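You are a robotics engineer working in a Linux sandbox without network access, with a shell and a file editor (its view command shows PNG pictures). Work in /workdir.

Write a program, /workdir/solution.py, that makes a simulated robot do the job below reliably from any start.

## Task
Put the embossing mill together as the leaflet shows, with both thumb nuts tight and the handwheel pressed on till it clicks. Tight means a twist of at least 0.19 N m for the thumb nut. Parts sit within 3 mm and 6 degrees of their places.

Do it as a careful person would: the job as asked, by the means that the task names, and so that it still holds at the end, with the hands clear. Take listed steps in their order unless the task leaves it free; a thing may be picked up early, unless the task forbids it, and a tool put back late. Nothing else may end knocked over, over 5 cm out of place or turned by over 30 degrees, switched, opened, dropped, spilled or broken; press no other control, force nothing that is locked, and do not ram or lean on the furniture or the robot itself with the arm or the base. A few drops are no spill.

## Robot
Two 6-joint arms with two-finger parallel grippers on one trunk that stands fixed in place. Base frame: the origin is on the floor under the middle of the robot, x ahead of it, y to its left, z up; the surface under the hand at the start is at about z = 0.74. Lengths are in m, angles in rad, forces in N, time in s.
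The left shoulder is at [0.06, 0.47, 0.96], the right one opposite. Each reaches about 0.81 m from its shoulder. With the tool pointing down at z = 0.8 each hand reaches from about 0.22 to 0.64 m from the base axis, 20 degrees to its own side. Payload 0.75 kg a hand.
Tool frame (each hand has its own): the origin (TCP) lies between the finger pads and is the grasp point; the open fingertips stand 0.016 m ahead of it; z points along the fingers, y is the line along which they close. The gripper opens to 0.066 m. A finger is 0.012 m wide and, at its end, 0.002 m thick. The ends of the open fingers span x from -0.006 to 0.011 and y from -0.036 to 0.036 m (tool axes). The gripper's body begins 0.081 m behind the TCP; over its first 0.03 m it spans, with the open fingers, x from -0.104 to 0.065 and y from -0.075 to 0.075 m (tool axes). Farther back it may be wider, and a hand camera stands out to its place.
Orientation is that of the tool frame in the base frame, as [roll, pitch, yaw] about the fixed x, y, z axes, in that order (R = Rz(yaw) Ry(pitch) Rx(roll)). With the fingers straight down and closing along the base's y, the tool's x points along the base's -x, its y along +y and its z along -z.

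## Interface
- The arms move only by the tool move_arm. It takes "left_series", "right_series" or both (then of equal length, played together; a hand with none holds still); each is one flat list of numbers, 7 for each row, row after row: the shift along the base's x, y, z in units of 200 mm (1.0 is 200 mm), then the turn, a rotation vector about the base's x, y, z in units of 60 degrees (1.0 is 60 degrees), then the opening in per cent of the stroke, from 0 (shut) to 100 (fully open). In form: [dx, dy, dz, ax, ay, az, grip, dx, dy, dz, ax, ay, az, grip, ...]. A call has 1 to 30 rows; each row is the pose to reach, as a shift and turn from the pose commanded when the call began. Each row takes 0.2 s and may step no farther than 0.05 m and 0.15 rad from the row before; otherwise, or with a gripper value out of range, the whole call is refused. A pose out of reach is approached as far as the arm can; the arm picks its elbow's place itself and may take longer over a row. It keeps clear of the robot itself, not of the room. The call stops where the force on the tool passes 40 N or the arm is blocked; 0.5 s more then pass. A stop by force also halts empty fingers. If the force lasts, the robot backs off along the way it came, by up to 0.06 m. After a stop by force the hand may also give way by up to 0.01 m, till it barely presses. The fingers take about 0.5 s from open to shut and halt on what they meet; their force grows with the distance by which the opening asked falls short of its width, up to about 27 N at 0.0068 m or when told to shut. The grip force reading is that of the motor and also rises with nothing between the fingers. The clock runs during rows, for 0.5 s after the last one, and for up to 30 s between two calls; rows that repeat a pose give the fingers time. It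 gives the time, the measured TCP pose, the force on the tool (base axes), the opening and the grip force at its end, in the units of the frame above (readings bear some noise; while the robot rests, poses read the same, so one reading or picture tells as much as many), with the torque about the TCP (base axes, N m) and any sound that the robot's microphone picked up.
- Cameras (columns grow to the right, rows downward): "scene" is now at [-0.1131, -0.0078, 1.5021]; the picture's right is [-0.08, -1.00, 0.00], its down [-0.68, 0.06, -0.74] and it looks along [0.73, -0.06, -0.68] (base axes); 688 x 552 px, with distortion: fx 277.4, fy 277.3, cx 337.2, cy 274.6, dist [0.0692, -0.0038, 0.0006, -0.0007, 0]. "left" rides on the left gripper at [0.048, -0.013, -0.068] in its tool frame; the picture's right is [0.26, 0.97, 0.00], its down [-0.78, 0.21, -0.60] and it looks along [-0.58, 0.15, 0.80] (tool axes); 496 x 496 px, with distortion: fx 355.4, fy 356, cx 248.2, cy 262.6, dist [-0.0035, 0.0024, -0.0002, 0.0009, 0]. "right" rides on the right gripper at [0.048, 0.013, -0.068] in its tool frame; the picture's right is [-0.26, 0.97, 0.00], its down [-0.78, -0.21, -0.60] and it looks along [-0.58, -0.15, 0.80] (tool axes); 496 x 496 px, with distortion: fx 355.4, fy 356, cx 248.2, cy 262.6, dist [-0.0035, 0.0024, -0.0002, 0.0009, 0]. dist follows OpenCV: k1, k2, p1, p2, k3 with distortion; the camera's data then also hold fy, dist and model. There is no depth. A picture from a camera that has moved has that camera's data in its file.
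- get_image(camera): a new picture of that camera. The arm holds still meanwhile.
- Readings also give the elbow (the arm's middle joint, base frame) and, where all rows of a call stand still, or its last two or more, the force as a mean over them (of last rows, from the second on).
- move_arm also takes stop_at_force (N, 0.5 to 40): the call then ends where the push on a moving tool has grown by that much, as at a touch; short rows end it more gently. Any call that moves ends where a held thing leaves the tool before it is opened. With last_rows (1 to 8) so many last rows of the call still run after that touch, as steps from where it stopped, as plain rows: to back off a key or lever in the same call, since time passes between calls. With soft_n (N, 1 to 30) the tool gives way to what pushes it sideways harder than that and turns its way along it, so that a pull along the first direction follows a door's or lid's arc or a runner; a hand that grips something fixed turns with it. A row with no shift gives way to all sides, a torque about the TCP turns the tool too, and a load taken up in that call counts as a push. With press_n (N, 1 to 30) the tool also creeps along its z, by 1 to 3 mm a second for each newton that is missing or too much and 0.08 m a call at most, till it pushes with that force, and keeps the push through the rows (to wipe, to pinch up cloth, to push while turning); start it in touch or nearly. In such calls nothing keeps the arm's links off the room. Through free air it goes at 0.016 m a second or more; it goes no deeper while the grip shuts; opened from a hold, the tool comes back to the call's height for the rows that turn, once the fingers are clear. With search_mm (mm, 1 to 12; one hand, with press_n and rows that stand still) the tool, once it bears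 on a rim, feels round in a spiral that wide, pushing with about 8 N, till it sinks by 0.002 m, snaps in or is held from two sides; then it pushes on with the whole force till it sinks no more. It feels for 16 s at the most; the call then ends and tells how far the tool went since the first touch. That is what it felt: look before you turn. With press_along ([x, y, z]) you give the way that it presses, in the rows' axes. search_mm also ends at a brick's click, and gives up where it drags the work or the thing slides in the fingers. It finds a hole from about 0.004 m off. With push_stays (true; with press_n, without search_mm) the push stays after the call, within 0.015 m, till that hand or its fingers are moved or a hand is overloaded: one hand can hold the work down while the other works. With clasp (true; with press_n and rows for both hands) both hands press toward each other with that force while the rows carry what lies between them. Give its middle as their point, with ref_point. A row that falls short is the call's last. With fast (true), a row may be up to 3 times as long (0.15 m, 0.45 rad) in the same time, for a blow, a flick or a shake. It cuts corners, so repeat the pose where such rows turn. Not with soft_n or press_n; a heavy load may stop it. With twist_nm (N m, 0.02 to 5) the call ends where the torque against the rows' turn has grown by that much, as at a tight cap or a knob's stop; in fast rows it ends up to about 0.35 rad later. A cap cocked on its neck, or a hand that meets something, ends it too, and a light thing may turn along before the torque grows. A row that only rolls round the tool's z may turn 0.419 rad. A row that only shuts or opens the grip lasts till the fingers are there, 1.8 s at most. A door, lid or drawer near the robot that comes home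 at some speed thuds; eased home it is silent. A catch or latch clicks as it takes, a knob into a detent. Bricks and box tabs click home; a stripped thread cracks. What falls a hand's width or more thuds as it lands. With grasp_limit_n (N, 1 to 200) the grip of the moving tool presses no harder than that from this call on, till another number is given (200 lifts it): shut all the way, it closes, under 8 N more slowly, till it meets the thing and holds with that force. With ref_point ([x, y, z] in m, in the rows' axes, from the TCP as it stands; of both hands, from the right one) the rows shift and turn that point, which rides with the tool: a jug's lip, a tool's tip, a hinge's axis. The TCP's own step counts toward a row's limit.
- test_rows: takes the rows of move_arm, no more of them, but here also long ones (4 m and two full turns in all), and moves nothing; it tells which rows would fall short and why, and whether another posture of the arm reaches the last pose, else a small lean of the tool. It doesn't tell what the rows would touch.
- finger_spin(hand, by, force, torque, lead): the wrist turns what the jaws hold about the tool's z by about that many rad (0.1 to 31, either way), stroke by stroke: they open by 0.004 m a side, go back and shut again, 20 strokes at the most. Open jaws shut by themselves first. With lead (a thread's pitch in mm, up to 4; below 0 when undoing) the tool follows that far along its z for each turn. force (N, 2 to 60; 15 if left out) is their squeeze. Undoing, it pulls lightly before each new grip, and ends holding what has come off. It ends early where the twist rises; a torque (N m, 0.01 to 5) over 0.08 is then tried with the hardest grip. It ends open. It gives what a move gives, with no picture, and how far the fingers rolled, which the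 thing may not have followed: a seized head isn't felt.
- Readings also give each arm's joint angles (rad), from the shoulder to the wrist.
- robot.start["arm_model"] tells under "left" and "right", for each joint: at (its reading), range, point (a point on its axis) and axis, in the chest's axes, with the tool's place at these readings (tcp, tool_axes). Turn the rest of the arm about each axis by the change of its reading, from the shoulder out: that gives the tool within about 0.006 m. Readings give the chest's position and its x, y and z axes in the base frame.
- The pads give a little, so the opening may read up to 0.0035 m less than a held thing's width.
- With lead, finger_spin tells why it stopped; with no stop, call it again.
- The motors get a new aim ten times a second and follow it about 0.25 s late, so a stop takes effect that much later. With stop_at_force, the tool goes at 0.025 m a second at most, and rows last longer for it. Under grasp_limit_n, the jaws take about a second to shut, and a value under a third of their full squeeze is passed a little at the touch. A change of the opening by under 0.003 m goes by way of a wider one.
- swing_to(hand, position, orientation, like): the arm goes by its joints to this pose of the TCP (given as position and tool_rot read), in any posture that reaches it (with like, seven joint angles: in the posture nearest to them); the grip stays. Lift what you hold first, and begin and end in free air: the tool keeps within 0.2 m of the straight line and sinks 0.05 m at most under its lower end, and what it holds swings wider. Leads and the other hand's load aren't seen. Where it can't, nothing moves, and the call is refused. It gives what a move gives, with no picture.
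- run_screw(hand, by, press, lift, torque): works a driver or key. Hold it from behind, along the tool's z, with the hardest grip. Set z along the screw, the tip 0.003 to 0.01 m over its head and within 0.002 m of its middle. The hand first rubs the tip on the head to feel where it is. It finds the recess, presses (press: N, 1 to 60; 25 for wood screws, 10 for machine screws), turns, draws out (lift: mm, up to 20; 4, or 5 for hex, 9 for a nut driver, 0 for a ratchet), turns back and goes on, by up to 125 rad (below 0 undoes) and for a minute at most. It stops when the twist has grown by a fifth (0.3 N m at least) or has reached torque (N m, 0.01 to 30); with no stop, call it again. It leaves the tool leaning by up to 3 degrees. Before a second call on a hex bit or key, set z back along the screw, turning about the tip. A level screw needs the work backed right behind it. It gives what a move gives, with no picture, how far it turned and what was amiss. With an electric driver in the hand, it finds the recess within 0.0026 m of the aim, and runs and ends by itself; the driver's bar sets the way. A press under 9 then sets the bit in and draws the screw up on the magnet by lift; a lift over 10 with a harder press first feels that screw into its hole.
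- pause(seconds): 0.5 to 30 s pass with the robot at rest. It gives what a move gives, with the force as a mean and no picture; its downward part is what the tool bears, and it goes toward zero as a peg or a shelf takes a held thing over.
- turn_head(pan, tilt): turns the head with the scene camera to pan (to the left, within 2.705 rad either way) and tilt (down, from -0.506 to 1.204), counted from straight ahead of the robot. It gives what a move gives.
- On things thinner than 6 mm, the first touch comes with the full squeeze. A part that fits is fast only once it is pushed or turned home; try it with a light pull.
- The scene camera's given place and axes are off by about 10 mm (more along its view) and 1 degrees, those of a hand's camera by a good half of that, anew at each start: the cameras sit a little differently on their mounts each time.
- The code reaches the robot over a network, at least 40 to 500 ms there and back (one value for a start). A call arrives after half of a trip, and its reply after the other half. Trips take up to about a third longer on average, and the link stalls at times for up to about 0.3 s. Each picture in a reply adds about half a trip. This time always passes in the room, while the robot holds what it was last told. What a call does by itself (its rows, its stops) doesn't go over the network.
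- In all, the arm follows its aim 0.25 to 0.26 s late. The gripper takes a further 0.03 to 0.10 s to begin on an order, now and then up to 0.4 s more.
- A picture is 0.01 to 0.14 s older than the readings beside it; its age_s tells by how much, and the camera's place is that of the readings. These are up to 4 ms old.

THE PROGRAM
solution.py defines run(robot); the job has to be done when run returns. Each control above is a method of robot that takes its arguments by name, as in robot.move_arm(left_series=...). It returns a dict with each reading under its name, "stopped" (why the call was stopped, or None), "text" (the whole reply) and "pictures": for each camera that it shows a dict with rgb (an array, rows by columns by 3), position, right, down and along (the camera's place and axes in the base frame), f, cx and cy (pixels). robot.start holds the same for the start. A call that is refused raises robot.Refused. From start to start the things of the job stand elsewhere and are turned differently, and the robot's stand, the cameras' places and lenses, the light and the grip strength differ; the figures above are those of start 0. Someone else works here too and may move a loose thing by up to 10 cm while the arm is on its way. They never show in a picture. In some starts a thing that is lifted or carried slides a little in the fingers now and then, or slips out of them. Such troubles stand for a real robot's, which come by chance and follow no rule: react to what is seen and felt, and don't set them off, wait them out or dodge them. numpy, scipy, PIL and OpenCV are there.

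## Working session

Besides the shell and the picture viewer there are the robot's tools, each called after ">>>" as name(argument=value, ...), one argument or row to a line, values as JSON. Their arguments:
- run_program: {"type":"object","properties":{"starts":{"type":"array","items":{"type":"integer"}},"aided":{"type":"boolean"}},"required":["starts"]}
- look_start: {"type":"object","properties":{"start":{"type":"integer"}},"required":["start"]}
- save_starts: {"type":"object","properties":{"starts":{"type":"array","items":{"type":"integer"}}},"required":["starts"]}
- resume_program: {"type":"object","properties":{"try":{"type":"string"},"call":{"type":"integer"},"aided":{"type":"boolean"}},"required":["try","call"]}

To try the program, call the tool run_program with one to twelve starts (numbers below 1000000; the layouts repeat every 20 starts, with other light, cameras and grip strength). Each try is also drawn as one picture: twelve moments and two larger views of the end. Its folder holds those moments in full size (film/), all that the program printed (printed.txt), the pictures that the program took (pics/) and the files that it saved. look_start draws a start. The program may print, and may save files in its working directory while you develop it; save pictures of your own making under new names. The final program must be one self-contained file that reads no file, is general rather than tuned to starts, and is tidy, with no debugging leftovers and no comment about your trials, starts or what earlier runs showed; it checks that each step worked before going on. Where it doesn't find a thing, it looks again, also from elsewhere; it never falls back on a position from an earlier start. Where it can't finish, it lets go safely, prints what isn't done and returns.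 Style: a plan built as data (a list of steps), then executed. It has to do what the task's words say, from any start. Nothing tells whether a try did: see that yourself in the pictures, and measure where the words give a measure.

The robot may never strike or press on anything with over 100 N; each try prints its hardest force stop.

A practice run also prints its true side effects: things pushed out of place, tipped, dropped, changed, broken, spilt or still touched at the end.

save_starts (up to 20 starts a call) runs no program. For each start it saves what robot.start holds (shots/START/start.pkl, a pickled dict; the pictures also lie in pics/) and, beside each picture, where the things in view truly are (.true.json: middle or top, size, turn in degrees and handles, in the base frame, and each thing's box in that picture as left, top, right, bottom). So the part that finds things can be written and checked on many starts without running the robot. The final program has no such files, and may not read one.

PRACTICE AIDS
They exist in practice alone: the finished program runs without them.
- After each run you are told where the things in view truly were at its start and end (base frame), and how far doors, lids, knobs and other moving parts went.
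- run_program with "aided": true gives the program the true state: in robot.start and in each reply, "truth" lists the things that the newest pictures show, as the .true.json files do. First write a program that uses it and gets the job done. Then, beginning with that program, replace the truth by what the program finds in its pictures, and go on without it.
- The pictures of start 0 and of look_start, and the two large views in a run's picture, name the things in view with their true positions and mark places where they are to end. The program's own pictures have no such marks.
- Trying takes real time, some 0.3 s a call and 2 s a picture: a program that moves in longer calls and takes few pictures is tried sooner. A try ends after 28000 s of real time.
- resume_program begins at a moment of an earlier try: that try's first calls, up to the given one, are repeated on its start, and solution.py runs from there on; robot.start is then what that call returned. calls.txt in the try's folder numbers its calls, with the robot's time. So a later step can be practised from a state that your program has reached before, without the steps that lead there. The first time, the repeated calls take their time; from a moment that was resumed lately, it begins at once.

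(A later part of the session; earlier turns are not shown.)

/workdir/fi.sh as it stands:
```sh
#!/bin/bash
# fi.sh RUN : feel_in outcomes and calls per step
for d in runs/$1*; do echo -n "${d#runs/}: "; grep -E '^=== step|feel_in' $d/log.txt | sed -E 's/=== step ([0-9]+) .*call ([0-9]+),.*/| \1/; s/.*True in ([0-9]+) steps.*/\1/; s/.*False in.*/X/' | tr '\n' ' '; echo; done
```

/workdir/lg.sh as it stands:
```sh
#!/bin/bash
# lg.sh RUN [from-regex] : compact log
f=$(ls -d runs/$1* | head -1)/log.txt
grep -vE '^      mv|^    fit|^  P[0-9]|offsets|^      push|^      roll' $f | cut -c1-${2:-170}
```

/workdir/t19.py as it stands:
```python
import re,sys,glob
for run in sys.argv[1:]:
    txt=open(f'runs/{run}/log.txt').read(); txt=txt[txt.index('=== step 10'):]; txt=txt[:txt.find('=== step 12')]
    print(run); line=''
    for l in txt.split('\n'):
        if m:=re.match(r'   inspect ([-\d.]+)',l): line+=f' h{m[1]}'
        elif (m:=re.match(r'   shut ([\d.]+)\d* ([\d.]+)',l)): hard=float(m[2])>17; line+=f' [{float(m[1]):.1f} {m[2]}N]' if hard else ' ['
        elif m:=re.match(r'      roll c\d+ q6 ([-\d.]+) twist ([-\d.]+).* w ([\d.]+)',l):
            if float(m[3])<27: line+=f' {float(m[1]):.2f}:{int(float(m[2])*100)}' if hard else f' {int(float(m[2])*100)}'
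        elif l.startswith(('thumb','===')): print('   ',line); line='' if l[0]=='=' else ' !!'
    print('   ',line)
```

>>> run_program(
  starts=[34,22,23,24,25,26,27,28],
)

```text
start 34: the program ran to its end; ended at 1529 s after 1052 calls; force stops 0; side effects: none; picture: runs/037_start34/film.png
truly, at the start (base frame, m): mill frame middle [0.534, -0.063, 0.797], turned -74.0 degrees; rubber roller middle [0.674, 0.211, 0.764], turned -178.0 degrees; brass roller middle [0.604, 0.199, 0.764], turned -178.0 degrees; bronze bearing middle [0.495, -0.225, 0.762], turned -90.0 degrees; pressure block middle [0.495, -0.34, 0.76], turned -90.0 degrees; clamp bar middle [0.58, -0.23, 0.758], turned -90.0 degrees; feed table middle [0.505, 0.26, 0.758], turned -88.0 degrees; bronze bearing middle [0.495, -0.282, 0.762], turned -90.0 degrees; pressure block middle [0.495, -0.397, 0.76], turned -90.0 degrees; clamp bar middle [0.58, -0.285, 0.758], turned -90.0 degrees; feed table middle [0.508, 0.151, 0.758], turned -88.0 degrees; thumb nut middle [0.665, -0.232, 0.755], turned 90.0 degrees; thumb nut middle [0.665, -0.294, 0.755], turned 90.0 degrees; handwheel middle [0.619, -0.381, 0.774], turned 0.0 degrees; bearing board middle [0.58, -0.31, 0.749], turned -90.0 degrees; roller board middle [0.582, 0.208, 0.747], turned -88.0 degrees
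truly, at the end (base frame, m): mill frame middle [0.326, -0.015, 0.797], turned -58.0 degrees; rubber roller middle [0.327, -0.015, 0.78], turned 32.0 degrees; brass roller middle [0.332, -0.022, 0.812], turned -148.0 degrees; bronze bearing middle [0.355, -0.062, 0.799], turned -58.0 degrees; pressure block middle [0.355, -0.061, 0.824], turned 122.0 degrees; clamp bar middle [0.297, 0.032, 0.84], turned 122.0 degrees; feed table middle [0.284, -0.041, 0.791], turned 122.0 degrees; bronze bearing middle [0.297, 0.032, 0.799], turned 122.0 degrees; pressure block middle [0.297, 0.032, 0.824], turned 122.0 degrees; clamp bar middle [0.356, -0.061, 0.84], turned -58.0 degrees; feed table middle [0.369, 0.011, 0.791], turned 122.0 degrees; thumb nut middle [0.374, -0.05, 0.852], turned -39.0 degrees; thumb nut middle [0.316, 0.044, 0.852], turned -42.0 degrees; handwheel middle [0.369, -0.082, 0.812], turned -148.0 degrees; bearing board middle [0.577, -0.311, 0.749], turned -90.0 degrees; roller board middle [0.579, 0.209, 0.747], turned -88.0 degrees
The mill is put together. [c1052]
END 1052 calls, 152 pictures, 1588 s real, 147 s cpu [c1052]

start 22: the program ran to its end; ended at 1834 s after 1065 calls; force stops 0; side effects: none; picture: runs/037_start22/film.png
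truly, at the start (base frame, m): mill frame middle [0.521, -0.054, 0.797], turned -86.0 degrees; rubber roller middle [0.672, 0.2, 0.764], turned 180.0 degrees; brass roller middle [0.602, 0.19, 0.764], turned 180.0 degrees; bronze bearing middle [0.495, -0.225, 0.762], turned -90.0 degrees; pressure block middle [0.495, -0.34, 0.76], turned -90.0 degrees; clamp bar middle [0.58, -0.23, 0.758], turned -90.0 degrees; feed table middle [0.505, 0.255, 0.758], turned -90.0 degrees; bronze bearing middle [0.495, -0.282, 0.762], turned -90.0 degrees; pressure block middle [0.495, -0.397, 0.76], turned -90.0 degrees; clamp bar middle [0.58, -0.285, 0.758], turned -90.0 degrees; feed table middle [0.505, 0.145, 0.758], turned -90.0 degrees; thumb nut middle [0.665, -0.232, 0.755], turned 90.0 degrees; thumb nut middle [0.665, -0.294, 0.755], turned 90.0 degrees; handwheel middle [0.619, -0.381, 0.774], turned 0.0 degrees; roller board middle [0.58, 0.2, 0.747], turned -90.0 degrees; bearing board middle [0.58, -0.31, 0.749], turned -90.0 degrees
truly, at the end (base frame, m): mill frame middle [0.322, -0.013, 0.797], turned -63.0 degrees; rubber roller middle [0.322, -0.013, 0.78], turned 27.0 degrees; brass roller middle [0.327, -0.022, 0.812], turned -153.0 degrees; bronze bearing middle [0.297, 0.036, 0.799], turned 117.0 degrees; pressure block middle [0.297, 0.036, 0.824], turned 117.0 degrees; clamp bar middle [0.347, -0.062, 0.84], turned 117.0 degrees; feed table middle [0.367, 0.009, 0.791], turned -63.0 degrees; pressure block middle [0.347, -0.062, 0.824], turned 117.0 degrees; clamp bar middle [0.297, 0.036, 0.84], turned 117.0 degrees; feed table middle [0.277, -0.036, 0.791], turned -63.0 degrees; thumb nut middle [0.367, -0.052, 0.852], turned -46.0 degrees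; thumb nut middle [0.317, 0.046, 0.852], turned -152.0 degrees; handwheel middle [0.359, -0.084, 0.812], turned -153.0 degrees; bearing board middle [0.577, -0.311, 0.749], turned -90.0 degrees; roller board middle [0.577, 0.201, 0.747], turned -90.0 degrees
thumb nut far from the handwheel: the right arm was stopped: stopped in row 1 (right hand): the held thing left the tool; the commanded pose is now th [c496]
thumb nut far from the handwheel: the thumb nut has slid too far in the fingers [c532]
The mill is put together. [c1065]
END 1065 calls, 162 pictures, 1755 s real, 190 s cpu [c1065]

start 23: the program ran to its end; ended at 3185 s after 1610 calls; force stops 0; side effects: none; picture: runs/037_start23/film.png
truly, at the start (base frame, m): mill frame middle [0.584, -0.071, 0.797], turned -80.0 degrees; rubber roller middle [0.672, 0.2, 0.764], turned 180.0 degrees; brass roller middle [0.602, 0.19, 0.764], turned 180.0 degrees; bronze bearing middle [0.502, -0.224, 0.762], turned -90.0 degrees; pressure block middle [0.502, -0.339, 0.76], turned -90.0 degrees; clamp bar middle [0.587, -0.229, 0.758], turned -90.0 degrees; feed table middle [0.505, 0.255, 0.758], turned -90.0 degrees; bronze bearing middle [0.502, -0.281, 0.762], turned -90.0 degrees; pressure block middle [0.502, -0.396, 0.76], turned -90.0 degrees; clamp bar middle [0.587, -0.284, 0.758], turned -90.0 degrees; feed table middle [0.505, 0.145, 0.758], turned -90.0 degrees; thumb nut middle [0.672, -0.231, 0.755], turned 90.0 degrees; thumb nut middle [0.672, -0.293, 0.755], turned 90.0 degrees; handwheel middle [0.626, -0.38, 0.774], turned 0.0 degrees; bearing board middle [0.587, -0.309, 0.749], turned -90.0 degrees; roller board middle [0.58, 0.2, 0.747], turned -90.0 degrees
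truly, at the end (base frame, m): mill frame middle [0.309, -0.012, 0.797], turned -52.0 degrees; rubber roller middle [0.309, -0.012, 0.78], turned -142.0 degrees; brass roller middle [0.315, -0.02, 0.812], turned -143.0 degrees; pressure block middle [0.343, -0.055, 0.824], turned -52.0 degrees; clamp bar middle [0.282, 0.116, 0.744], turned 149.0 degrees; feed table middle [0.501, 0.256, 0.758], turned -90.0 degrees; bronze bearing middle [0.276, 0.032, 0.799], turned -52.0 degrees; pressure block middle [0.276, 0.032, 0.824], turned 128.0 degrees; clamp bar middle [0.276, 0.031, 0.84], turned 128.0 degrees; feed table middle [0.502, 0.146, 0.758], turned -90.0 degrees; thumb nut middle [0.672, -0.231, 0.755], turned 90.0 degrees; thumb nut middle [0.672, -0.293, 0.755], turned 90.0 degrees; handwheel middle [0.626, -0.38, 0.774], turned 0.0 degrees; bearing board middle [0.587, -0.309, 0.749], turned -90.0 degrees; roller board middle [0.576, 0.201, 0.747], turned -90.0 degrees
clamp bar far from the handwheel: the right arm was stopped: stopped in row 4 (right hand): the held thing left the tool; the commanded pose is now th [c429]
clamp bar far from the handwheel: the clamp bar sticks 9.1 mm short of its seat [c703]
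clamp bar far from the handwheel: the clamp bar has slid too far in the fingers [c868]
clamp bar far from the handwheel: the clamp bar has slid too far in the fingers [c1066]
clamp bar far from the handwheel: the clamp bar has slid too far in the fingers [c1165]
clamp bar far from the handwheel: the clamp bar has slid too far in the fingers [c1372]
clamp bar far from the handwheel: the clamp bar has slid too far in the fingers [c1465]
clamp bar far from the handwheel: the clamp bar has slid too far in the fingers [c1600]
Not done: clamp bar far from the handwheel; clamp bar by the handwheel; thumb nut far from the handwheel; thumb nut by the handwheel; feed table by th [c1610]
END 1610 calls, 386 pictures, 2686 s real, 379 s cpu [c1610]

start 24: the program ran to its end; ended at 1922 s after 1090 calls; force stops 0; side effects: none; picture: runs/037_start24/film.png
truly, at the start (base frame, m): mill frame middle [0.527, -0.056, 0.797], turned -117.0 degrees; rubber roller middle [0.675, 0.234, 0.764], turned 178.0 degrees; brass roller middle [0.605, 0.227, 0.764], turned 178.0 degrees; bronze bearing middle [0.495, -0.225, 0.762], turned -90.0 degrees; pressure block middle [0.495, -0.34, 0.76], turned -90.0 degrees; clamp bar middle [0.58, -0.23, 0.758], turned -90.0 degrees; feed table middle [0.51, 0.295, 0.758], turned -92.0 degrees; bronze bearing middle [0.495, -0.282, 0.762], turned -90.0 degrees; pressure block middle [0.495, -0.397, 0.76], turned -90.0 degrees; clamp bar middle [0.58, -0.285, 0.758], turned -90.0 degrees; feed table middle [0.506, 0.185, 0.758], turned -92.0 degrees; thumb nut middle [0.665, -0.232, 0.755], turned 90.0 degrees; thumb nut middle [0.665, -0.294, 0.755], turned 90.0 degrees; handwheel middle [0.619, -0.381, 0.774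], turned 0.0 degrees
truly, at the end (base frame, m): mill frame middle [0.315, -0.012, 0.797], turned -66.0 degrees; rubber roller middle [0.315, -0.011, 0.78], turned 25.0 degrees; brass roller middle [0.319, -0.02, 0.812], turned -155.0 degrees; pressure block middle [0.292, 0.039, 0.824], turned 114.0 degrees; clamp bar middle [0.338, -0.061, 0.84], turned 115.0 degrees; feed table middle [0.361, 0.009, 0.791], turned -66.0 degrees; pressure block middle [0.338, -0.062, 0.824], turned 115.0 degrees; clamp bar middle [0.292, 0.038, 0.84], turned 115.0 degrees; feed table middle [0.269, -0.033, 0.791], turned -65.0 degrees; thumb nut middle [0.358, -0.053, 0.852], turned 100.0 degrees; thumb nut middle [0.312, 0.048, 0.852], turned -50.0 degrees; handwheel middle [0.349, -0.083, 0.812], turned -155.0 degrees; bearing board middle [0.579, -0.31, 0.749], turned -90.0 degrees; roller board middle [0.578, 0.239, 0.747], turned -92.0 degrees
thumb nut by the handwheel: the right arm was stopped: stopped in row 7 (right hand): the held thing left the tool; the commanded pose is now the meas [c741]
The mill is put together. [c1090]
END 1090 calls, 174 pictures, 1731 s real, 168 s cpu [c1090]

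start 25: the program ran to its end; ended at 1492 s after 1029 calls; force stops 0; side effects: none; picture: runs/037_start25/film.png
truly, at the start (base frame, m): mill frame middle [0.544, -0.046, 0.797], turned -72.0 degrees; rubber roller middle [0.672, 0.2, 0.764], turned 180.0 degrees; brass roller middle [0.602, 0.19, 0.764], turned 180.0 degrees; bronze bearing middle [0.497, -0.225, 0.762], turned -89.0 degrees; pressure block middle [0.498, -0.34, 0.76], turned -89.0 degrees; clamp bar middle [0.582, -0.229, 0.758], turned -89.0 degrees; feed table middle [0.505, 0.255, 0.758], turned -90.0 degrees; bronze bearing middle [0.498, -0.282, 0.762], turned -89.0 degrees; pressure block middle [0.499, -0.397, 0.76], turned -89.0 degrees; clamp bar middle [0.583, -0.284, 0.758], turned -89.0 degrees; feed table middle [0.505, 0.145, 0.758], turned -90.0 degrees; thumb nut middle [0.667, -0.229, 0.755], turned 91.0 degrees; thumb nut middle [0.668, -0.291, 0.755], turned 91.0 degrees; handwheel middle [0.623, -0.38, 0.774], turned 1.0 degrees; bearing board middle [0.583, -0.309, 0.749], turned -89.0 degrees; roller board middle [0.58, 0.2, 0.747], turned -90.0 degrees
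truly, at the end (base frame, m): mill frame middle [0.326, -0.019, 0.797], turned -59.0 degrees; rubber roller middle [0.327, -0.019, 0.78], turned 31.0 degrees; brass roller middle [0.332, -0.027, 0.812], turned -148.0 degrees; pressure block middle [0.355, -0.066, 0.824], turned 122.0 degrees; clamp bar middle [0.298, 0.029, 0.84], turned 122.0 degrees; feed table middle [0.284, -0.045, 0.791], turned 121.0 degrees; bronze bearing middle [0.298, 0.029, 0.799], turned 121.0 degrees; pressure block middle [0.298, 0.029, 0.824], turned 121.0 degrees; clamp bar middle [0.355, -0.065, 0.84], turned -58.0 degrees; feed table middle [0.369, 0.007, 0.791], turned 121.0 degrees; thumb nut middle [0.374, -0.054, 0.852], turned -47.0 degrees; thumb nut middle [0.317, 0.04, 0.852], turned -164.0 degrees; handwheel middle [0.369, -0.086, 0.812], turned -148.0 degrees; bearing board middle [0.578, -0.309, 0.749], turned -88.0 degrees; roller board middle [0.578, 0.201, 0.747], turned -90.0 degrees
The mill is put together. [c1029]
END 1029 calls, 145 pictures, 1570 s real, 139 s cpu [c1029]

start 26: the program ran to its end; ended at 2420 s after 1307 calls; force stops 0; side effects: none; picture: runs/037_start26/film.png
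truly, at the start (base frame, m): mill frame middle [0.586, -0.079, 0.797], turned -94.0 degrees; rubber roller middle [0.672, 0.2, 0.764], turned 180.0 degrees; brass roller middle [0.602, 0.19, 0.764], turned 180.0 degrees; bronze bearing middle [0.495, -0.225, 0.762], turned -90.0 degrees; pressure block middle [0.495, -0.34, 0.76], turned -90.0 degrees; clamp bar middle [0.58, -0.23, 0.758], turned -90.0 degrees; feed table middle [0.505, 0.255, 0.758], turned -90.0 degrees; bronze bearing middle [0.495, -0.282, 0.762], turned -90.0 degrees; pressure block middle [0.495, -0.397, 0.76], turned -90.0 degrees; clamp bar middle [0.58, -0.285, 0.758], turned -90.0 degrees; feed table middle [0.505, 0.145, 0.758], turned -90.0 degrees; thumb nut middle [0.665, -0.232, 0.755], turned 90.0 degrees; thumb nut middle [0.665, -0.294, 0.755], turned 90.0 degrees; handwheel middle [0.619, -0.381, 0.774], turned 0.0 degrees; bearing board middle [0.58, -0.31, 0.749], turned -90.0 degrees
truly, at the end (base frame, m): mill frame middle [0.314, -0.011, 0.797], turned -53.0 degrees; rubber roller middle [0.314, -0.011, 0.78], turned 37.0 degrees; brass roller middle [0.32, -0.018, 0.812], turned -143.0 degrees; pressure block middle [0.281, 0.034, 0.824], turned 127.0 degrees; clamp bar middle [0.347, -0.054, 0.84], turned 127.0 degrees; feed table middle [0.354, 0.019, 0.791], turned -54.0 degrees; bronze bearing middle [0.281, 0.034, 0.799], turned 127.0 degrees; pressure block middle [0.347, -0.055, 0.824], turned -53.0 degrees; clamp bar middle [0.281, 0.033, 0.84], turned 127.0 degrees; feed table middle [0.274, -0.041, 0.791], turned -53.0 degrees; thumb nut middle [0.364, -0.042, 0.852], turned -120.0 degrees; thumb nut middle [0.298, 0.046, 0.852], turned -38.0 degrees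; handwheel middle [0.362, -0.073, 0.812], turned -143.0 degrees; bearing board middle [0.579, -0.311, 0.749], turned -90.0 degrees; roller board middle [0.578, 0.201, 0.747], turned -90.0 degrees
handwheel: the handwheel does not go onto its shaft [c1111]
handwheel: the handwheel does not go onto its shaft [c1228]
The mill is put together. [c1307]
END 1307 calls, 182 pictures, 2197 s real, 176 s cpu [c1307]

start 27: the program ran to its end; ended at 1901 s after 1164 calls; force stops 0; side effects: none; picture: runs/037_start27/film.png
truly, at the start (base frame, m): mill frame middle [0.554, -0.04, 0.797], turned -77.0 degrees; rubber roller middle [0.672, 0.2, 0.764], turned 180.0 degrees; brass roller middle [0.602, 0.19, 0.764], turned 180.0 degrees; bronze bearing middle [0.495, -0.225, 0.762], turned -90.0 degrees; pressure block middle [0.495, -0.34, 0.76], turned -90.0 degrees; clamp bar middle [0.58, -0.23, 0.758], turned -90.0 degrees; feed table middle [0.505, 0.255, 0.758], turned -90.0 degrees; bronze bearing middle [0.495, -0.282, 0.762], turned -90.0 degrees; pressure block middle [0.495, -0.397, 0.76], turned -90.0 degrees; clamp bar middle [0.58, -0.285, 0.758], turned -90.0 degrees; feed table middle [0.505, 0.145, 0.758], turned -90.0 degrees; thumb nut middle [0.665, -0.232, 0.755], turned 90.0 degrees; thumb nut middle [0.665, -0.294, 0.755], turned 90.0 degrees; handwheel middle [0.619, -0.381, 0.774], turned 0.0 degrees; roller board middle [0.58, 0.2, 0.747], turned -90.0 degrees; bearing board middle [0.58, -0.31, 0.749], turned -90.0 degrees
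truly, at the end (base frame, m): mill frame middle [0.325, -0.021, 0.797], turned -69.0 degrees; rubber roller middle [0.325, -0.021, 0.78], turned 21.0 degrees; brass roller middle [0.329, -0.03, 0.812], turned -158.0 degrees; pressure block middle [0.345, -0.072, 0.824], turned 112.0 degrees; clamp bar middle [0.305, 0.03, 0.84], turned 112.0 degrees; feed table middle [0.278, -0.039, 0.791], turned 112.0 degrees; bronze bearing middle [0.305, 0.031, 0.799], turned 112.0 degrees; pressure block middle [0.305, 0.031, 0.824], turned 112.0 degrees; clamp bar middle [0.346, -0.072, 0.84], turned -68.0 degrees; feed table middle [0.372, -0.003, 0.791], turned 111.0 degrees; thumb nut middle [0.325, 0.038, 0.852], turned -50.0 degrees; thumb nut middle [0.366, -0.064, 0.852], turned 17.0 degrees; handwheel middle [0.355, -0.094, 0.812], turned -158.0 degrees; bearing board middle [0.579, -0.311, 0.749], turned -90.0 degrees; roller board middle [0.576, 0.201, 0.747], turned -90.0 degrees
clamp bar far from the handwheel: the right arm was stopped: stopped in row 7 (right hand): the held thing left the tool; the commanded pose is now th [c435]
thumb nut far from the handwheel: the right arm was stopped: stopped in row 7 (right hand): the held thing left the tool; the commanded pose is now th [c594]
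The mill is put together. [c1164]
END 1164 calls, 179 pictures, 1742 s real, 204 s cpu [c1164]

start 28: the program ran to its end; ended at 1929 s after 1214 calls; force stops 0; side effects: none; picture: runs/037_start28/film.png
truly, at the start (base frame, m): mill frame middle [0.538, -0.04, 0.797], turned -82.0 degrees; rubber roller middle [0.677, 0.215, 0.764], turned -180.0 degrees; brass roller middle [0.607, 0.205, 0.764], turned -180.0 degrees; bronze bearing middle [0.495, -0.225, 0.762], turned -90.0 degrees; pressure block middle [0.495, -0.34, 0.76], turned -90.0 degrees; clamp bar middle [0.58, -0.23, 0.758], turned -90.0 degrees; feed table middle [0.509, 0.269, 0.758], turned -90.0 degrees; bronze bearing middle [0.495, -0.282, 0.762], turned -90.0 degrees; pressure block middle [0.495, -0.397, 0.76], turned -90.0 degrees; clamp bar middle [0.58, -0.285, 0.758], turned -90.0 degrees; feed table middle [0.51, 0.159, 0.758], turned -90.0 degrees; thumb nut middle [0.665, -0.232, 0.755], turned 90.0 degrees; thumb nut middle [0.665, -0.294, 0.755], turned 90.0 degrees; handwheel middle [0.619, -0.381, 0.774], turned 0.0 degrees; bearing board middle [0.58, -0.31, 0.749], turned -90.0 degrees
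truly, at the end (base frame, m): mill frame middle [0.322, -0.013, 0.797], turned -66.0 degrees; rubber roller middle [0.323, -0.013, 0.78], turned 24.0 degrees; brass roller middle [0.327, -0.022, 0.812], turned -156.0 degrees; bronze bearing middle [0.345, -0.063, 0.799], turned 114.0 degrees; pressure block middle [0.345, -0.063, 0.824], turned 114.0 degrees; clamp bar middle [0.345, -0.064, 0.84], turned 115.0 degrees; feed table middle [0.368, 0.007, 0.791], turned -66.0 degrees; bronze bearing middle [0.3, 0.037, 0.799], turned 114.0 degrees; pressure block middle [0.3, 0.037, 0.824], turned 114.0 degrees; clamp bar middle [0.299, 0.037, 0.84], turned 114.0 degrees; feed table middle [0.277, -0.034, 0.791], turned -65.0 degrees; thumb nut middle [0.365, -0.054, 0.852], turned -52.0 degrees; thumb nut middle [0.32, 0.046, 0.852], turned -141.0 degrees; handwheel middle [0.355, -0.085, 0.812], turned -156.0 degrees; bearing board middle [0.58, -0.31, 0.749], turned -90.0 degrees; roller board middle [0.583, 0.215, 0.747], turned -90.0 degrees
brass roller: the brass roller stands 3.2 mm off its seat [c336]
The mill is put together. [c1214]
END 1214 calls, 166 pictures, 1814 s real, 176 s cpu [c1214]
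```

```bash
cd /workdir; ./fi.sh 037; sed -n '/step 8 /,$p' runs/037_start23/log.txt | grep -vE '^    fit|offsets' | cut -c1-170 | sed -n '14,75p'; ./lg.sh 037_start23 150 | sed -n '/step 8 /,$p' | head -60
```

```text
037_start22: | 0 | 1 | 2 4 15 | 3 11 | 4 6 | 5 4 6 | 6 7 | 7 11 | 8 11 | 9 7 | 10 7 | 11 9 | 12 9 | 13 24 | 14 
037_start23: | 0 | 1 | 2 5 7 | 3 10 | 4 11 | 5 7 8 | 6 11 | 7 5 | 8 11 4 11 8 6 5 8 X 16 12 25 X X 8 
037_start24: | 0 | 1 | 2 6 14 8 | 3 12 | 4 6 | 5 10 6 | 6 10 | 7 12 | 8 6 | 9 12 | 10 13 | 11 11 | 12 9 | 13 5 | 14 
037_start25: | 0 | 1 | 2 6 8 | 3 15 | 4 8 | 5 4 11 | 6 10 | 7 7 | 8 6 | 9 9 | 10 8 | 11 14 | 12 12 | 13 8 | 14 
037_start26: | 0 | 1 | 2 6 23 17 | 3 9 | 4 7 | 5 12 9 | 6 9 | 7 8 | 8 8 | 9 11 | 10 6 | 11 10 | 12 23 | 13 20 | 14 
037_start27: | 0 | 1 | 2 10 14 7 | 3 8 | 4 11 | 5 9 8 | 6 11 | 7 6 | 8 11 | 9 22 | 10 7 | 11 11 | 12 10 | 13 7 | 14 
037_start28: | 0 | 1 | 2 5 7 | 3 8 | 4 12 | 5 12 8 10 14 13 | 6 10 | 7 8 | 8 7 | 9 13 | 10 8 | 11 9 | 12 24 | 13 24 | 14 
037_start34: | 0 | 1 | 2 8 13 | 3 11 | 4 11 | 5 8 12 12 9 | 6 9 | 7 6 | 8 11 | 9 10 | 10 6 | 11 8 | 12 8 | 13 8 | 14 
  P73 right call 411 tool [ 584.31 -288.44  897.81] w 14.8
      mv r c413 err [-0.04 -0.24  1.37  0.14 -0.41 -0.29] F [1.4, 2.6, 0.9] w 14.8
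  P74 right call 414 tool [289.98  34.98 896.88] w 14.8
   => along 41.35 (42.3) aside 0.90 off [-0.01 -0.92 41.35 -1.92 -0.4  -0.51]
      mv r c415 err [ 0.53  0.06 -0.44 -0.29  0.08  0.26] F [4.0, 10.6, -0.8] w 14.8
      mv r c416 err [ 0.05  0.27 -0.27  0.06 -0.06 -0.26] F [2.3, 7.0, -1.5] w 14.8
  P75 right call 417 tool [290.32  35.42 881.38] w 14.8
   => along 27.01 (28.1) aside 0.83 off [-0.21  0.83 27.01  2.39 -0.32 -0.18]
      push [-0.36 -0.46 -2.  ] c418 tool [289.55  34.68 879.27] F [4.5, 9.3, -0.8]
      push    at [-0.07 -0.25 24.91]
      push [ 0.17  0.08 -2.  ] c419 tool [289.68  35.07 879.08] F [4.0, 8.8, 0.5]
      push    at [-0.33  0.14 24.71]
      push [ 0.07 -0.23 -2.  ] c420 tool [289.69  35.18 879.08] F [3.3, 7.8, -0.4]
      push    at [-0.42  0.23 24.7 ]
      push [ 0.06 -0.31 -2.  ] c421 tool [289.58  34.67 876.91] F [3.2, 8.0, -1.2]
      push    at [-0.07 -0.19 22.54]
      push [ 0.14  0.06 -2.  ] c422 tool [289.4   34.54 875.01] F [3.9, 7.9, -1.5]
      push    at [-0.09 -0.39 20.63]
      push [ 0.26  0.13 -2.  ] c423 tool [289.52  34.75 874.91] F [1.9, 6.5, -2.0]
      push    at [-0.2  -0.14 20.53]
      push [ 0.17 -0.04 -2.  ] c424 tool [289.88  35.84 874.94] F [2.7, 5.7, -0.1]
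      push    at [-0.9   0.92 20.52]
      push [-0.12 -0.88 -2.01] c425 tool [289.37  34.95 872.65] F [2.4, 6.1, -0.5]
      push    at [-0.48 -0.08 18.24]
      push [ 0.25 -0.22 -2.  ] c426 tool [289.6   34.61 870.95] F [3.4, 6.8, 0.1]
      push    at [-0.1  -0.09 16.55]
      push [ 0.1  0.  -2.8] c427 tool [290.1   34.49 870.06] F [3.3, 4.7, 0.7]
      push    at [ 0.29  0.26 15.64]
      push [-0.26  0.07 -2.8 ] c428 tool [290.53  34.39 867.67] F [4.2, 6.9, 1.4]
      push    at [ 0.6   0.59 13.24]
   feel_in (20, 7) True in 11 steps, F [4.2 6.9 1.4]
   reply move_arm [] stopped in row 4 (right hand): the held thing left the tool; the commanded pose is now the measured one
clamp bar far from the handwheel: the right arm was stopped: stopped in row 4 (right hand): the held thing left the tool; the commanded pose is now the measured one
      mv contact r c431 err [-1.57 -1.33 -2.42 -0.22  0.11  0.47] F [0.0, 1.7, -2.7] w 8.1
      mv r c435 err [-0.33 -0.77  4.91  0.68 -0.08  0.09] F [2.5, 6.1, 2.2] w 66.1
  P76 right call 436 tool [ 252.31  -71.06 1036.03] w 66.1
      mv r c437 err [-1.27  0.91  8.9   0.65 -1.25 -0.08] F [3.2, 2.2, 1.5] w 66.1
      mv l c438 err [-1.37 -0.86  1.18 -0.19 -0.36 -0.01] F [-1.6, 4.4, -0.7] w 65.9
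  P77 left call 439 tool [240.93 101.91 969.42] w 65.9
      mv l c440 err [-2.06  0.26  6.21 -0.4  -0.54 -0.01] F [3.8, -2.5, 0.4] w 65.9
      mv r c441 err [ 0.33 -3.13  1.35  0.29 -0.39 -0.5 ] F [-4.3, -1.0, -0.2] w 66.1
  P78 right call 442 tool [ 484.61 -398.1   923.78] w 66.1
      mv r c443 err [ 1.82 -0.03  1.07 -0.12 -0.41  0.17] F [-5.4, 0.5, -0.9] w 66.1
  P79 right call 444 tool [ 506.1  -475.19  923.5 ] w 66.1
      mv r c446 err [ 1.34 -0.78  0.51  0.45 -0.27  0.16] F [-0.1, -0.5, 1.0] w 66.1
  P80 right call 447 tool [ 565.8  -375.75  922.93] w 66.1
   fit_all 0.36
   examine clamp bar False at [ 535.11 -443.02  739.44] up [-0.24 -0.02  0.97]
      mv r c448 err [ 2.5  -0.26  2.96  0.01 -0.4  -0.33] F [5.8, 1.9, -1.1] w 66.1
  P81 right call 449 tool [ 451.37 -371.14  903.81] w 66.1
      mv r c450 err [-2.64  1.06 -1.18  0.07  0.23 -0.13] F [-3.0, -0.3, -0.4] w 66.1
  P82 right call 451 tool [ 463.88 -427.91  899.68] w 66.1
      mv r c453 err [ 0.61  0.32  0.65 -0.1  -0.03  0.32] F [-5.0, -1.8, -0.4] w 66.1
  P83 right call 454 tool [ 507.57 -352.9   901.51] w 66.1
   fit_all 0.39
   examine clamp bar False at [ 494.73 -426.11  768.5 ] up [-0.3  -0.01  0.95]
      mv r c456 err [ 1.38  0.34  5.46  0.74 -0.82 -0.01] F [3.9, 2.2, 0.7] w 66.1
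      mv l c457 err [ 2.05 -0.85 -0.24 -0.65 -0.21 -0.13] F [-2.3, 7.7, -2.7] w 65.9
  P84 left call 458 tool [252.85 -33.59 967.99] w 65.9
      mv l c460 err [ 1.62 -0.55  1.3  -0.05 -0.59  0.11] F [3.2, -5.8, 0.3] w 65.9
  P85 left call 461 tool [322.15 107.13 969.54] w 65.9
      mv l c462 err [0.07 0.78 2.32 0.06 0.04 0.03] F [3.2, -5.3, 0.6] w 65.9
=== step 8 clamp bar far from the handwheel: call 397, t 652.5, 715 s real, 92 s cpu
 pick clamp bar at [ 592.94 -290.84  760.67] by right cost 3.1 grip [ 0.   7.6 18.5] leans [0, 0]
   shut 14.8 32.9
   => along 41.35 (42.3) aside 0.90 off [-0.01 -0.92 41.35 -1.92 -0.4  -0.51]
   => along 27.01 (28.1) aside 0.83 off [-0.21  0.83 27.01  2.39 -0.32 -0.18]
   feel_in (20, 7) True in 11 steps, F [4.2 6.9 1.4]
   reply move_arm [] stopped in row 4 (right hand): the held thing left the tool; the commanded pose is now the measured one
clamp bar far from the handwheel: the right arm was stopped: stopped in row 4 (right hand): the held thing left the tool; the commanded pose is now th
   fit_all 0.36
   examine clamp bar False at [ 535.11 -443.02  739.44] up [-0.24 -0.02  0.97]
   fit_all 0.39
   examine clamp bar False at [ 494.73 -426.11  768.5 ] up [-0.3  -0.01  0.95]
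   loose 72 calls [('clamp bar', 601, -234, 748, -91)]
 pick clamp bar at [ 601.48 -233.6   748.27] by right cost 5.5 grip [ 0.  14.4 18.5] leans [0, 0]
   fit_all 0.35
   examine clamp bar False at [ 471.42 -398.98  743.84] up [0.05 0.02 1.  ]
   loose 67 calls [('clamp bar', 596, -233, 760, -90)]
 pick clamp bar at [ 595.7  -233.36  759.53] by right cost 4.4 grip [ 0.  14.4 18.5] leans [0, 0]
   shut 15.100000000000001 32.9
   => along 36.26 (36.5) aside 3.67 off [-2.21 -2.68 36.27 -0.45  0.29 -0.75]
   => along 24.97 (25.0) aside 0.55 off [-0.4  -0.35 24.97 -0.02  0.43 -0.13]
   feel_in (20, 7) True in 4 steps, F [1.8 3.5 0.7]
   => along 7.83 (8.7) aside 1.57 off [0.   1.59 7.84 1.9  1.02 0.  ]
   => along 28.51 (28.6) aside 1.45 off [ 1.15  0.62 28.51  0.23  0.91  0.22]
   => along 25.09 (25.1) aside 1.04 off [-0.17 -1.02 25.09 -0.09  0.42  0.06]
   => along 24.94 (25.1) aside 1.48 off [ 1.35 -0.42 24.94 -0.4   0.22 -0.13]
   => along 26.71 (26.9) aside 0.75 off [ 0.4  -0.62 26.71 -0.37  0.5   0.05]
   feel_in (20, 7) True in 11 steps, F [0.4 3.3 0.9]
   => along 8.05 (8.4) aside 1.40 off [ 0.63  1.25  8.05  0.69 -0.03  0.19]
   => along 23.66 (23.9) aside 2.61 off [ 2.03 -1.59 23.66 -0.55  0.53  0.06]
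   => along 28.51 (28.6) aside 1.41 off [-1.34  0.48 28.51  0.15  0.66 -0.02]
   => along 26.66 (26.7) aside 0.47 off [-0.2   0.39 26.66 -0.04  0.66 -0.22]
   feel_in (20, 7) True in 8 steps, F [1.5 3.8 0.5]
   => along 8.63 (8.9) aside 0.69 off [-0.36  0.54  8.63  0.51 -0.05 -0.22]
   => along 27.08 (27.2) aside 2.06 off [ 1.71 -1.09 27.08 -0.23  0.34  0.06]
   => along 25.25 (25.3) aside 1.50 off [-1.1  -0.98 25.25  0.16  0.27 -0.1 ]
   => along 26.14 (26.2) aside 1.05 off [-0.29 -0.97 26.14  0.11  0.02  0.17]
   feel_in (20, 7) True in 6 steps, F [1.2 3.5 0.5]
   => along 9.08 (9.3) aside 0.35 off [ 0.05  0.35  9.08  0.44  0.02 -0.07]
clamp bar far from the handwheel: the clamp bar sticks 9.1 mm short of its seat
   fit_all 0.72
   examine clamp bar True at [479.16 -34.62 742.06] up [ 0.04 -0.    1.  ]
   fit_all 0.37
   examine clamp bar False at [ 520.41 -442.55  739.29] up [-0.27 -0.01  0.96]
   fit_all 0.71
   examine clamp bar True at [479.08 -35.39 744.23] up [ 0.02 -0.02  1.  ]
   fit_all 0.83
   examine clamp bar True at [480.06 -36.01 742.35] up [-0.11  0.03  0.99]
   loose 100 calls [('clamp bar', 479, -35, 742, 59)]
 pick clamp bar at [479.16 -34.62 742.06] by left cost 11.2 grip [ 0.   19.67 16.37] leans [20, 20]
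   shut 15.0 33.0
   => along 48.34 (48.6) aside 4.29 off [ 3.52 -0.85 48.34  0.63 -0.55 -1.53]
   => along 25.24 (25.3) aside 0.22 off [-0.15  0.12 25.24  0.03 -0.3   0.04]
   feel_in (20, 7) True in 5 steps, F [-0.5  1.3  0. ]
   => along 8.22 (8.3) aside 0.40 off [-0.08 -0.13  8.22 -0.23 -0.31  0.59]
   => along 27.71 (27.8) aside 1.18 off [-0.73  0.25 27.71  0.17  0.39  0.97]
   => along 26.00 (26.1) aside 0.36 off [ 0.17 -0.31 26.   -0.22 -0.41  0.14]
   feel_in (20, 7) True in 8 steps, F [-0.4 -0.6  1. ]
   => along 8.08 (8.3) aside 0.74 off [ 0.55  0.05  8.08 -0.37 -0.17  0.42]
   => along 30.35 (31.6) aside 1.34 off [-1.21  0.62 30.35  2.65  0.21  0.12]
```

```bash
cd /workdir && python3 t19.py 037_start34 037_start22 037_start24 037_start25 037_start26 037_start27 037_start28 | grep -v '^ *$' | cut -c1-600;  ./lg.sh 037_start26 150 | sed -n '/step 14 /,$p' | head -60
```

```text
037_start34
     [22.2 32.6N] [23.6 32.5N] [ 2 h5.5 [ 6 h4.1 [ 6 h3.1 [ 6 h2.0 [ 3 h1.3 [22.5 33.0N] -2.50:3 -2.25:3 -2.00:0 -1.75:3 -1.50:1 -1.26:7 -1.00:9 -0.76:4 -0.51:2 -0.26:4 -0.01:7 0.24:1 0.49:9 0.74:1 0.99:7 1.24:6 1.49:9 1.74:12 2.00:6 2.24:6 2.50:-3 2.74:8 h0.4 [22.5 32.9N] -2.51:1 -2.25:5 -2.01:7 -1.75:1 -1.51:6 -1.26:5 -1.01:6 -0.76:5 -0.51:3 -0.26:3 -0.01:9 0.24:5 0.49:5 0.74:8 0.99:8 1.24:6 1.49:7 1.74:6 1.99:10 2.24:4 2.50:8 2.75:4 h-0.1 [22.6 33.0N] -2.50:5 -2.26:4 -2.01:8 -1.76:5 -1.50:7 -1.25:5 -1.00:4 -0.76:6 -0.51:7 -0.26:9 -0.02:18 h0.2 [22.2 33.2N] 0.08:23 0.11:27 0.13:36 h-0.2
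     [22.3 33.6N] [23.6 33.3N] [ 5 h6.0 [ 7 h5.4 [ 8 h4.6 [ 2 h3.7 [ 2 h2.9 [ 6 h2.0 [ 3 h1.0 [22.2 33.0N] -2.50:3 -2.26:7 -2.01:7 -1.76:6 -1.51:7 -1.26:6 -1.01:2 -0.76:6 -0.52:17 h0.1 [23.3 32.9N] 0.12:1 0.23:13 0.25:12 0.28:18 0.31:19 0.34:17 0.36:26 0.40:26 0.41:28 0.44:32 h-0.1
037_start22
     [22.4 25.0N]
     !! [22.0 24.8N]
     !! [24.0 25.2N] [22.6 25.0N] [ 3 h5.8 [ 8 h4.8 [ 3 h4.0 [ 7 h3.3 [ 3 h2.5 [ 2 h1.5 [22.3 25.4N] -2.50:8 -2.25:2 -2.01:2 -1.75:4 -1.50:5 -1.25:5 -1.00:0 -0.76:5 -0.51:8 -0.26:0 -0.01:-1 0.24:2 0.49:6 0.74:3 0.99:3 1.24:4 1.49:3 1.74:7 1.99:3 2.24:2 2.50:6 2.74:0 h1.0 [22.2 25.3N] -2.50:1 -2.26:5 -2.00:4 -1.76:6 -1.51:0 -1.25:2 -1.01:7 -0.75:4 -0.51:4 -0.26:8 -0.01:6 0.23:12 0.46:24 h-0.3 [24.2 25.2N] 0.10:14 0.13:15 0.16:15 0.19:11 0.23:7 0.36:-3 0.45:22 0.47:28 0.49:32 h-0.5
     [22.4 24.9N] [23.9 25.2N] [ 3 h6.5 [ 7 h5.4 [ 4 h4.8 [ 12 h3.8 [ 3 h3.0 [ 5 h2.1 [ 7 h1.2 [22.3 25.1N] -2.51:2 -2.26:6 -2.00:4 -1.76:9 -1.51:5 -1.26:8 -1.01:4 -0.76:9 -0.52:16 -0.29:26 h-0.3 [24.1 25.2N] 0.09:21 0.12:18 0.16:11 0.19:14 0.23:7 0.35:2 0.46:2 0.56:28 0.58:36 h0.1
037_start24
     [22.3 32.9N] [23.7 32.8N] [ 1 h6.1 [ 5 h5.3 [ 3 h4.1 [ 2 h3.4 [ -1 h2.7 [ -1 h1.8 [ 4 h0.9 [22.1 32.3N] -2.51:5 -2.26:1 -2.00:5 -1.75:1 -1.50:1 -1.26:0 -1.01:5 -0.76:2 -0.51:3 -0.26:7 -0.02:16 0.21:37 h-0.6 [23.5 33.2N] 0.12:-7 0.20:28 0.22:31 h0.0
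     [23.6 32.9N]
     !! [23.9 32.8N] [ 4 h6.3 [ 0 h5.8 [ 5 h4.7 [ 4 h4.1 [ 4 h3.1 [ 6 h2.2 [ 3 h1.2 [22.5 32.7N] -2.51:6 -2.26:5 -2.01:4 -1.76:1 -1.51:4 -1.26:8 -1.01:3 -0.76:4 -0.51:4 -0.26:4 -0.02:8 0.23:19 h-0.2 [23.6 33.0N] 0.13:-12 0.22:17 0.25:20 0.28:22 0.30:22 0.34:25 0.36:28 0.38:33 h-0.5
037_start25
     [22.4 30.0N] [23.9 29.7N] [ 5 h6.3 [ 5 h5.3 [ 3 h4.1 [ 3 h3.3 [ 3 h2.4 [ 5 h1.7 [22.3 30.2N] -2.50:4 -2.26:2 -2.01:7 -1.75:0 -1.51:5 -1.26:7 -1.00:2 -0.76:8 -0.50:-1 -0.26:5 -0.00:-2 0.24:5 0.49:8 0.74:5 0.99:8 1.24:7 1.49:4 1.74:5 2.00:-2 2.24:2 2.49:4 2.74:4 h0.8 [22.4 29.5N] -2.51:5 -2.26:5 -2.00:1 -1.76:8 -1.51:-2 -1.26:5 -1.01:7 -0.76:2 -0.51:4 -0.26:1 -0.01:3 0.23:9 0.47:27 h0.0 [23.8 29.9N] 0.10:19 0.13:18 0.16:13 0.19:14 0.23:13 0.26:7 0.39:-1 0.49:16 0.51:26 0.53:28 0.56:25 0.59:28 0.62:32 0.65:35 0.67:40 h0.5
     [22.3 29.9N] [23.3 30.1N] [ 3 h6.2 [ 3 h5.5 [ 5 h4.8 [ 3 h3.8 [ 6 h3.0 [ 4 h2.0 [ 2 h1.2 [22.1 30.3N] -2.51:1 -2.26:3 -2.00:1 -1.76:2 -1.51:3 -1.26:4 -1.01:6 -0.76:2 -0.52:12 -0.28:20 h-0.0 [23.7 29.9N] 0.09:27 0.12:25 0.14:26 0.19:15 0.22:19 0.25:19 0.28:18 0.31:17 0.35:5 0.47:1 0.58:11 0.60:20 0.62:31 0.65:32 h0.7
037_start26
     [22.2 33.1N] [23.8 33.2N] [ 11 h5.2 [ 1 h4.9 [ 6 h4.6 [ 6 h3.3 [ 6 h2.4 [ 3 h2.0 [ 6 h1.2 [22.2 32.5N] -2.51:5 -2.26:5 -2.00:5 -1.76:5 -1.50:3 -1.25:3 -1.00:0 -0.76:6 -0.51:10 -0.27:14 -0.03:30 h0.3 [22.6 32.8N] 0.07:36 h-0.0
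     [23.0 32.9N] [23.8 33.0N] [ 7 h6.1 [ 5 h5.4 [ 6 h4.6 [ 4 h3.7 [ 6 h2.8 [ 6 h1.9 [ 5 h1.0 [22.2 33.1N] -2.51:3 -2.26:6 -2.01:7 -1.76:2 -1.51:3 -1.26:2 -1.01:5 -0.76:2 -0.51:4 -0.26:0 -0.02:8 0.22:22 h0.3 [23.4 33.0N] 0.13:-6 0.22:18 0.24:23 0.27:25 0.30:21 0.33:35 h-0.3
037_start27
     [22.2 33.3N] [23.7 33.1N]
     !! [22.6 33.1N] [23.6 33.0N] [ 6 h5.6 [ 1 h4.7 [ 5 h3.8 [ 3 h2.8 [ 2 h1.9 [ 2 h1.6 [22.4 32.8N] -2.50:4 -2.25:6 -2.00:9 -1.76:4 -1.50:4 -1.26:9 -1.00:4 -0.76:9 -0.50:6 -0.26:3 -0.00:3 0.25:2 0.50:6 0.74:5 0.99:9 1.24:8 1.49:8 1.75:7 2.00:5 2.24:10 2.49:6 2.74:4 h0.9 [22.2 33.3N] -2.51:4 -2.26:0 -2.00:5 -1.76:11 -1.51:2 -1.25:9 -1.00:6 -0.76:5 -0.50:7 -0.26:8 -0.02:15 0.21:28 h-0.2 [23.4 32.9N] 0.12:-11 0.21:22 0.23:31 h0.0
     [22.0 33.0N] [23.5 33.0N] [22.4 32.3N] [ 4 h6.2 [ 3 h5.5 [ 5 h4.7 [ 2 h3.7 [ 5 h2.9 [ 4 h2.1 [ 3 h1.2 [22.6 32.9N] -2.52:8 -2.27:7 -2.01:0 -1.76:2 -1.51:5 -1.26:5 -1.01:4 -0.76:5 -0.50:1 -0.27:5 -0.02:12 0.21:33 h-0.4 [23.4 33.3N] 0.03:5 0.15:2 0.24:32 0.27:33 0.30:35 0.32:38 h-0.7
037_start28
     [24.0 33.0N] [23.7 32.8N] [ 4 h5.8 [ 0 h4.2 [ 4 h3.5 [ 8 h2.5 [ 4 h1.7 [22.1 32.3N] -2.50:6 -2.26:8 -2.00:6 -1.76:2 -1.50:4 -1.26:7 -1.01:9 -0.75:2 -0.51:3 -0.26:6 -0.01:3 0.24:4 0.49:5 0.74:0 0.99:4 1.24:8 1.50:8 1.74:6 1.99:7 2.24:4 2.49:7 2.75:3 h0.7 [22.5 32.7N] -2.51:6 -2.26:6 -2.00:5 -1.75:0 -1.51:0 -1.26:5 -1.00:9 -0.75:5 -0.51:5 -0.26:4 -0.01:4 0.24:4 0.49:8 0.74:8 0.99:2 1.25:2 1.49:3 1.74:8 1.99:8 2.25:4 2.50:2 2.74:2 h0.2 [22.3 32.5N] -2.50:4 -2.26:0 -2.00:5 -1.76:5 -1.51:3 -1.26:8 -1.01:7 -0.76:8 -0.51:6 -0.27:9 -0.02:16 0.21:34 h0.4 [23.3 33.3N] 0.12:-6 0.20:25 0.23:27 0.25:3
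     [22.2 33.1N] [23.7 32.8N] [ 7 h6.3 [ 5 h5.4 [ 5 h4.7 [ 6 h3.7 [ 5 h3.0 [ -1 h2.0 [ 0 h1.2 [22.4 32.9N] -2.51:7 -2.26:7 -2.01:3 -1.76:5 -1.51:7 -1.26:4 -1.01:6 -0.76:5 -0.52:10 -0.28:22 h1.0 [23.6 33.3N] 0.09:26 0.11:26 0.15:32 0.17:27 0.20:28 0.24:26 0.27:21 0.30:22 0.33:19 0.37:13 0.41:13 0.43:14 0.46:11 0.50:5 0.62:0 0.71:40 h0.8
=== step 14 handwheel: call 997, t 1712.1, 1688 s real, 139 s cpu
 pick handwheel at [ 625.97 -382.09  773.92] by right cost 1.3 grip [11.51  0.    9.45] leans [14, 14]
   shut 50.6 32.8
   => along 36.47 (36.7) aside 5.52 off [36.47  3.5   3.97  0.62 -0.5  -0.2 ]
   => along 19.34 (19.4) aside 0.42 off [19.34  0.27 -0.2   0.24 -0.09  0.09]
   => along 24.05 (24.1) aside 2.26 off [24.05  1.62 -1.47  0.05  0.21  0.1 ]
   => along 20.05 (20.1) aside 0.70 off [20.05 -0.5   0.25 -0.29 -0.26 -0.12]
   => along 25.19 (25.3) aside 1.31 off [25.19  0.54 -1.06 -0.17  0.22  0.22]
   => along 20.11 (20.1) aside 0.45 off [20.11  0.27 -0.34  0.06  0.    0.01]
   => along 24.35 (24.5) aside 1.90 off [24.36 -1.69  0.58 -0.44  0.26  0.16]
   => along 19.92 (20.0) aside 0.33 off [19.92  0.11  0.21  0.29  0.03 -0.11]
   => along 25.99 (26.0) aside 0.64 off [25.99  0.08 -0.58 -0.14  0.01  0.08]
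   => along 18.68 (18.7) aside 0.34 off [18.68  0.01 -0.15  0.43  0.14  0.07]
   => along 26.01 (26.1) aside 2.33 off [26.01 -1.15 -1.98 -0.22 -0.04  0.22]
handwheel: the handwheel does not go onto its shaft
   => along 36.96 (37.1) aside 2.45 off [36.96  0.21  2.28  0.17 -0.44  0.24]
   => along 20.42 (20.5) aside 0.75 off [20.42 -0.22  0.66 -0.1  -0.07 -0.11]
   => along 25.48 (25.5) aside 1.91 off [25.48  0.18 -1.85  0.08  0.12 -0.04]
   => along 20.67 (20.7) aside 3.58 off [20.67 -2.7  -2.23 -0.3  -0.05 -0.01]
   => along 19.68 (19.7) aside 0.49 off [19.68  0.19  0.41 -0.14  0.05 -0.03]
   => along 25.17 (25.3) aside 1.23 off [25.17  0.52 -0.96 -0.28  0.05  0.41]
   => along 18.93 (19.0) aside 0.31 off [18.93  0.27 -0.09  0.07  0.13 -0.04]
   => along 25.20 (25.3) aside 3.40 off [25.2  -1.33 -2.95 -0.41  0.16  0.04]
   => along 20.32 (20.4) aside 0.46 off [20.32  0.34  0.22  0.14 -0.13 -0.03]
   => along 25.53 (25.5) aside 1.67 off [25.53  0.28 -1.6  -0.13 -0.01 -0.  ]
   => along 20.61 (20.7) aside 0.27 off [20.61  0.11  0.25 -0.06  0.18  0.08]
   => along 27.02 (27.1) aside 2.53 off [27.02 -0.16 -2.4  -0.5  -0.34 -0.12]
handwheel: the handwheel does not go onto its shaft
   fit_all 0.75
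   examine handwheel True at [ 408.48 -167.37  765.76] up [-0.    0.01  1.  ]
   loose 9 calls [('handwheel', 408, -167, 766, -180)]
 pick handwheel at [ 408.48 -167.37  765.76] by right cost 1.3 grip [11.51  0.    9.45] leans [10, 14]
   shut 50.3 32.9
   => along 34.60 (34.8) aside 5.44 off [34.6   4.54  2.8   0.26 -0.58 -0.11]
   => along 20.94 (20.9) aside 1.24 off [20.94  0.61  1.08 -0.01  0.01  0.03]
   => along 20.46 (20.6) aside 1.35 off [20.46 -0.56 -1.08 -0.37 -0.12 -0.26]
   => along 20.74 (20.8) aside 1.17 off [20.74 -0.74 -0.89 -0.12 -0.11  0.13]
   reply move_arm ['heard: snap'] None
   inspect -0.1 (0.2) score 0.67 frame [316.82  -9.11] -52.1
The mill is put together.
END 1307 calls, 182 pictures, 2197 s real, 176 s cpu
```

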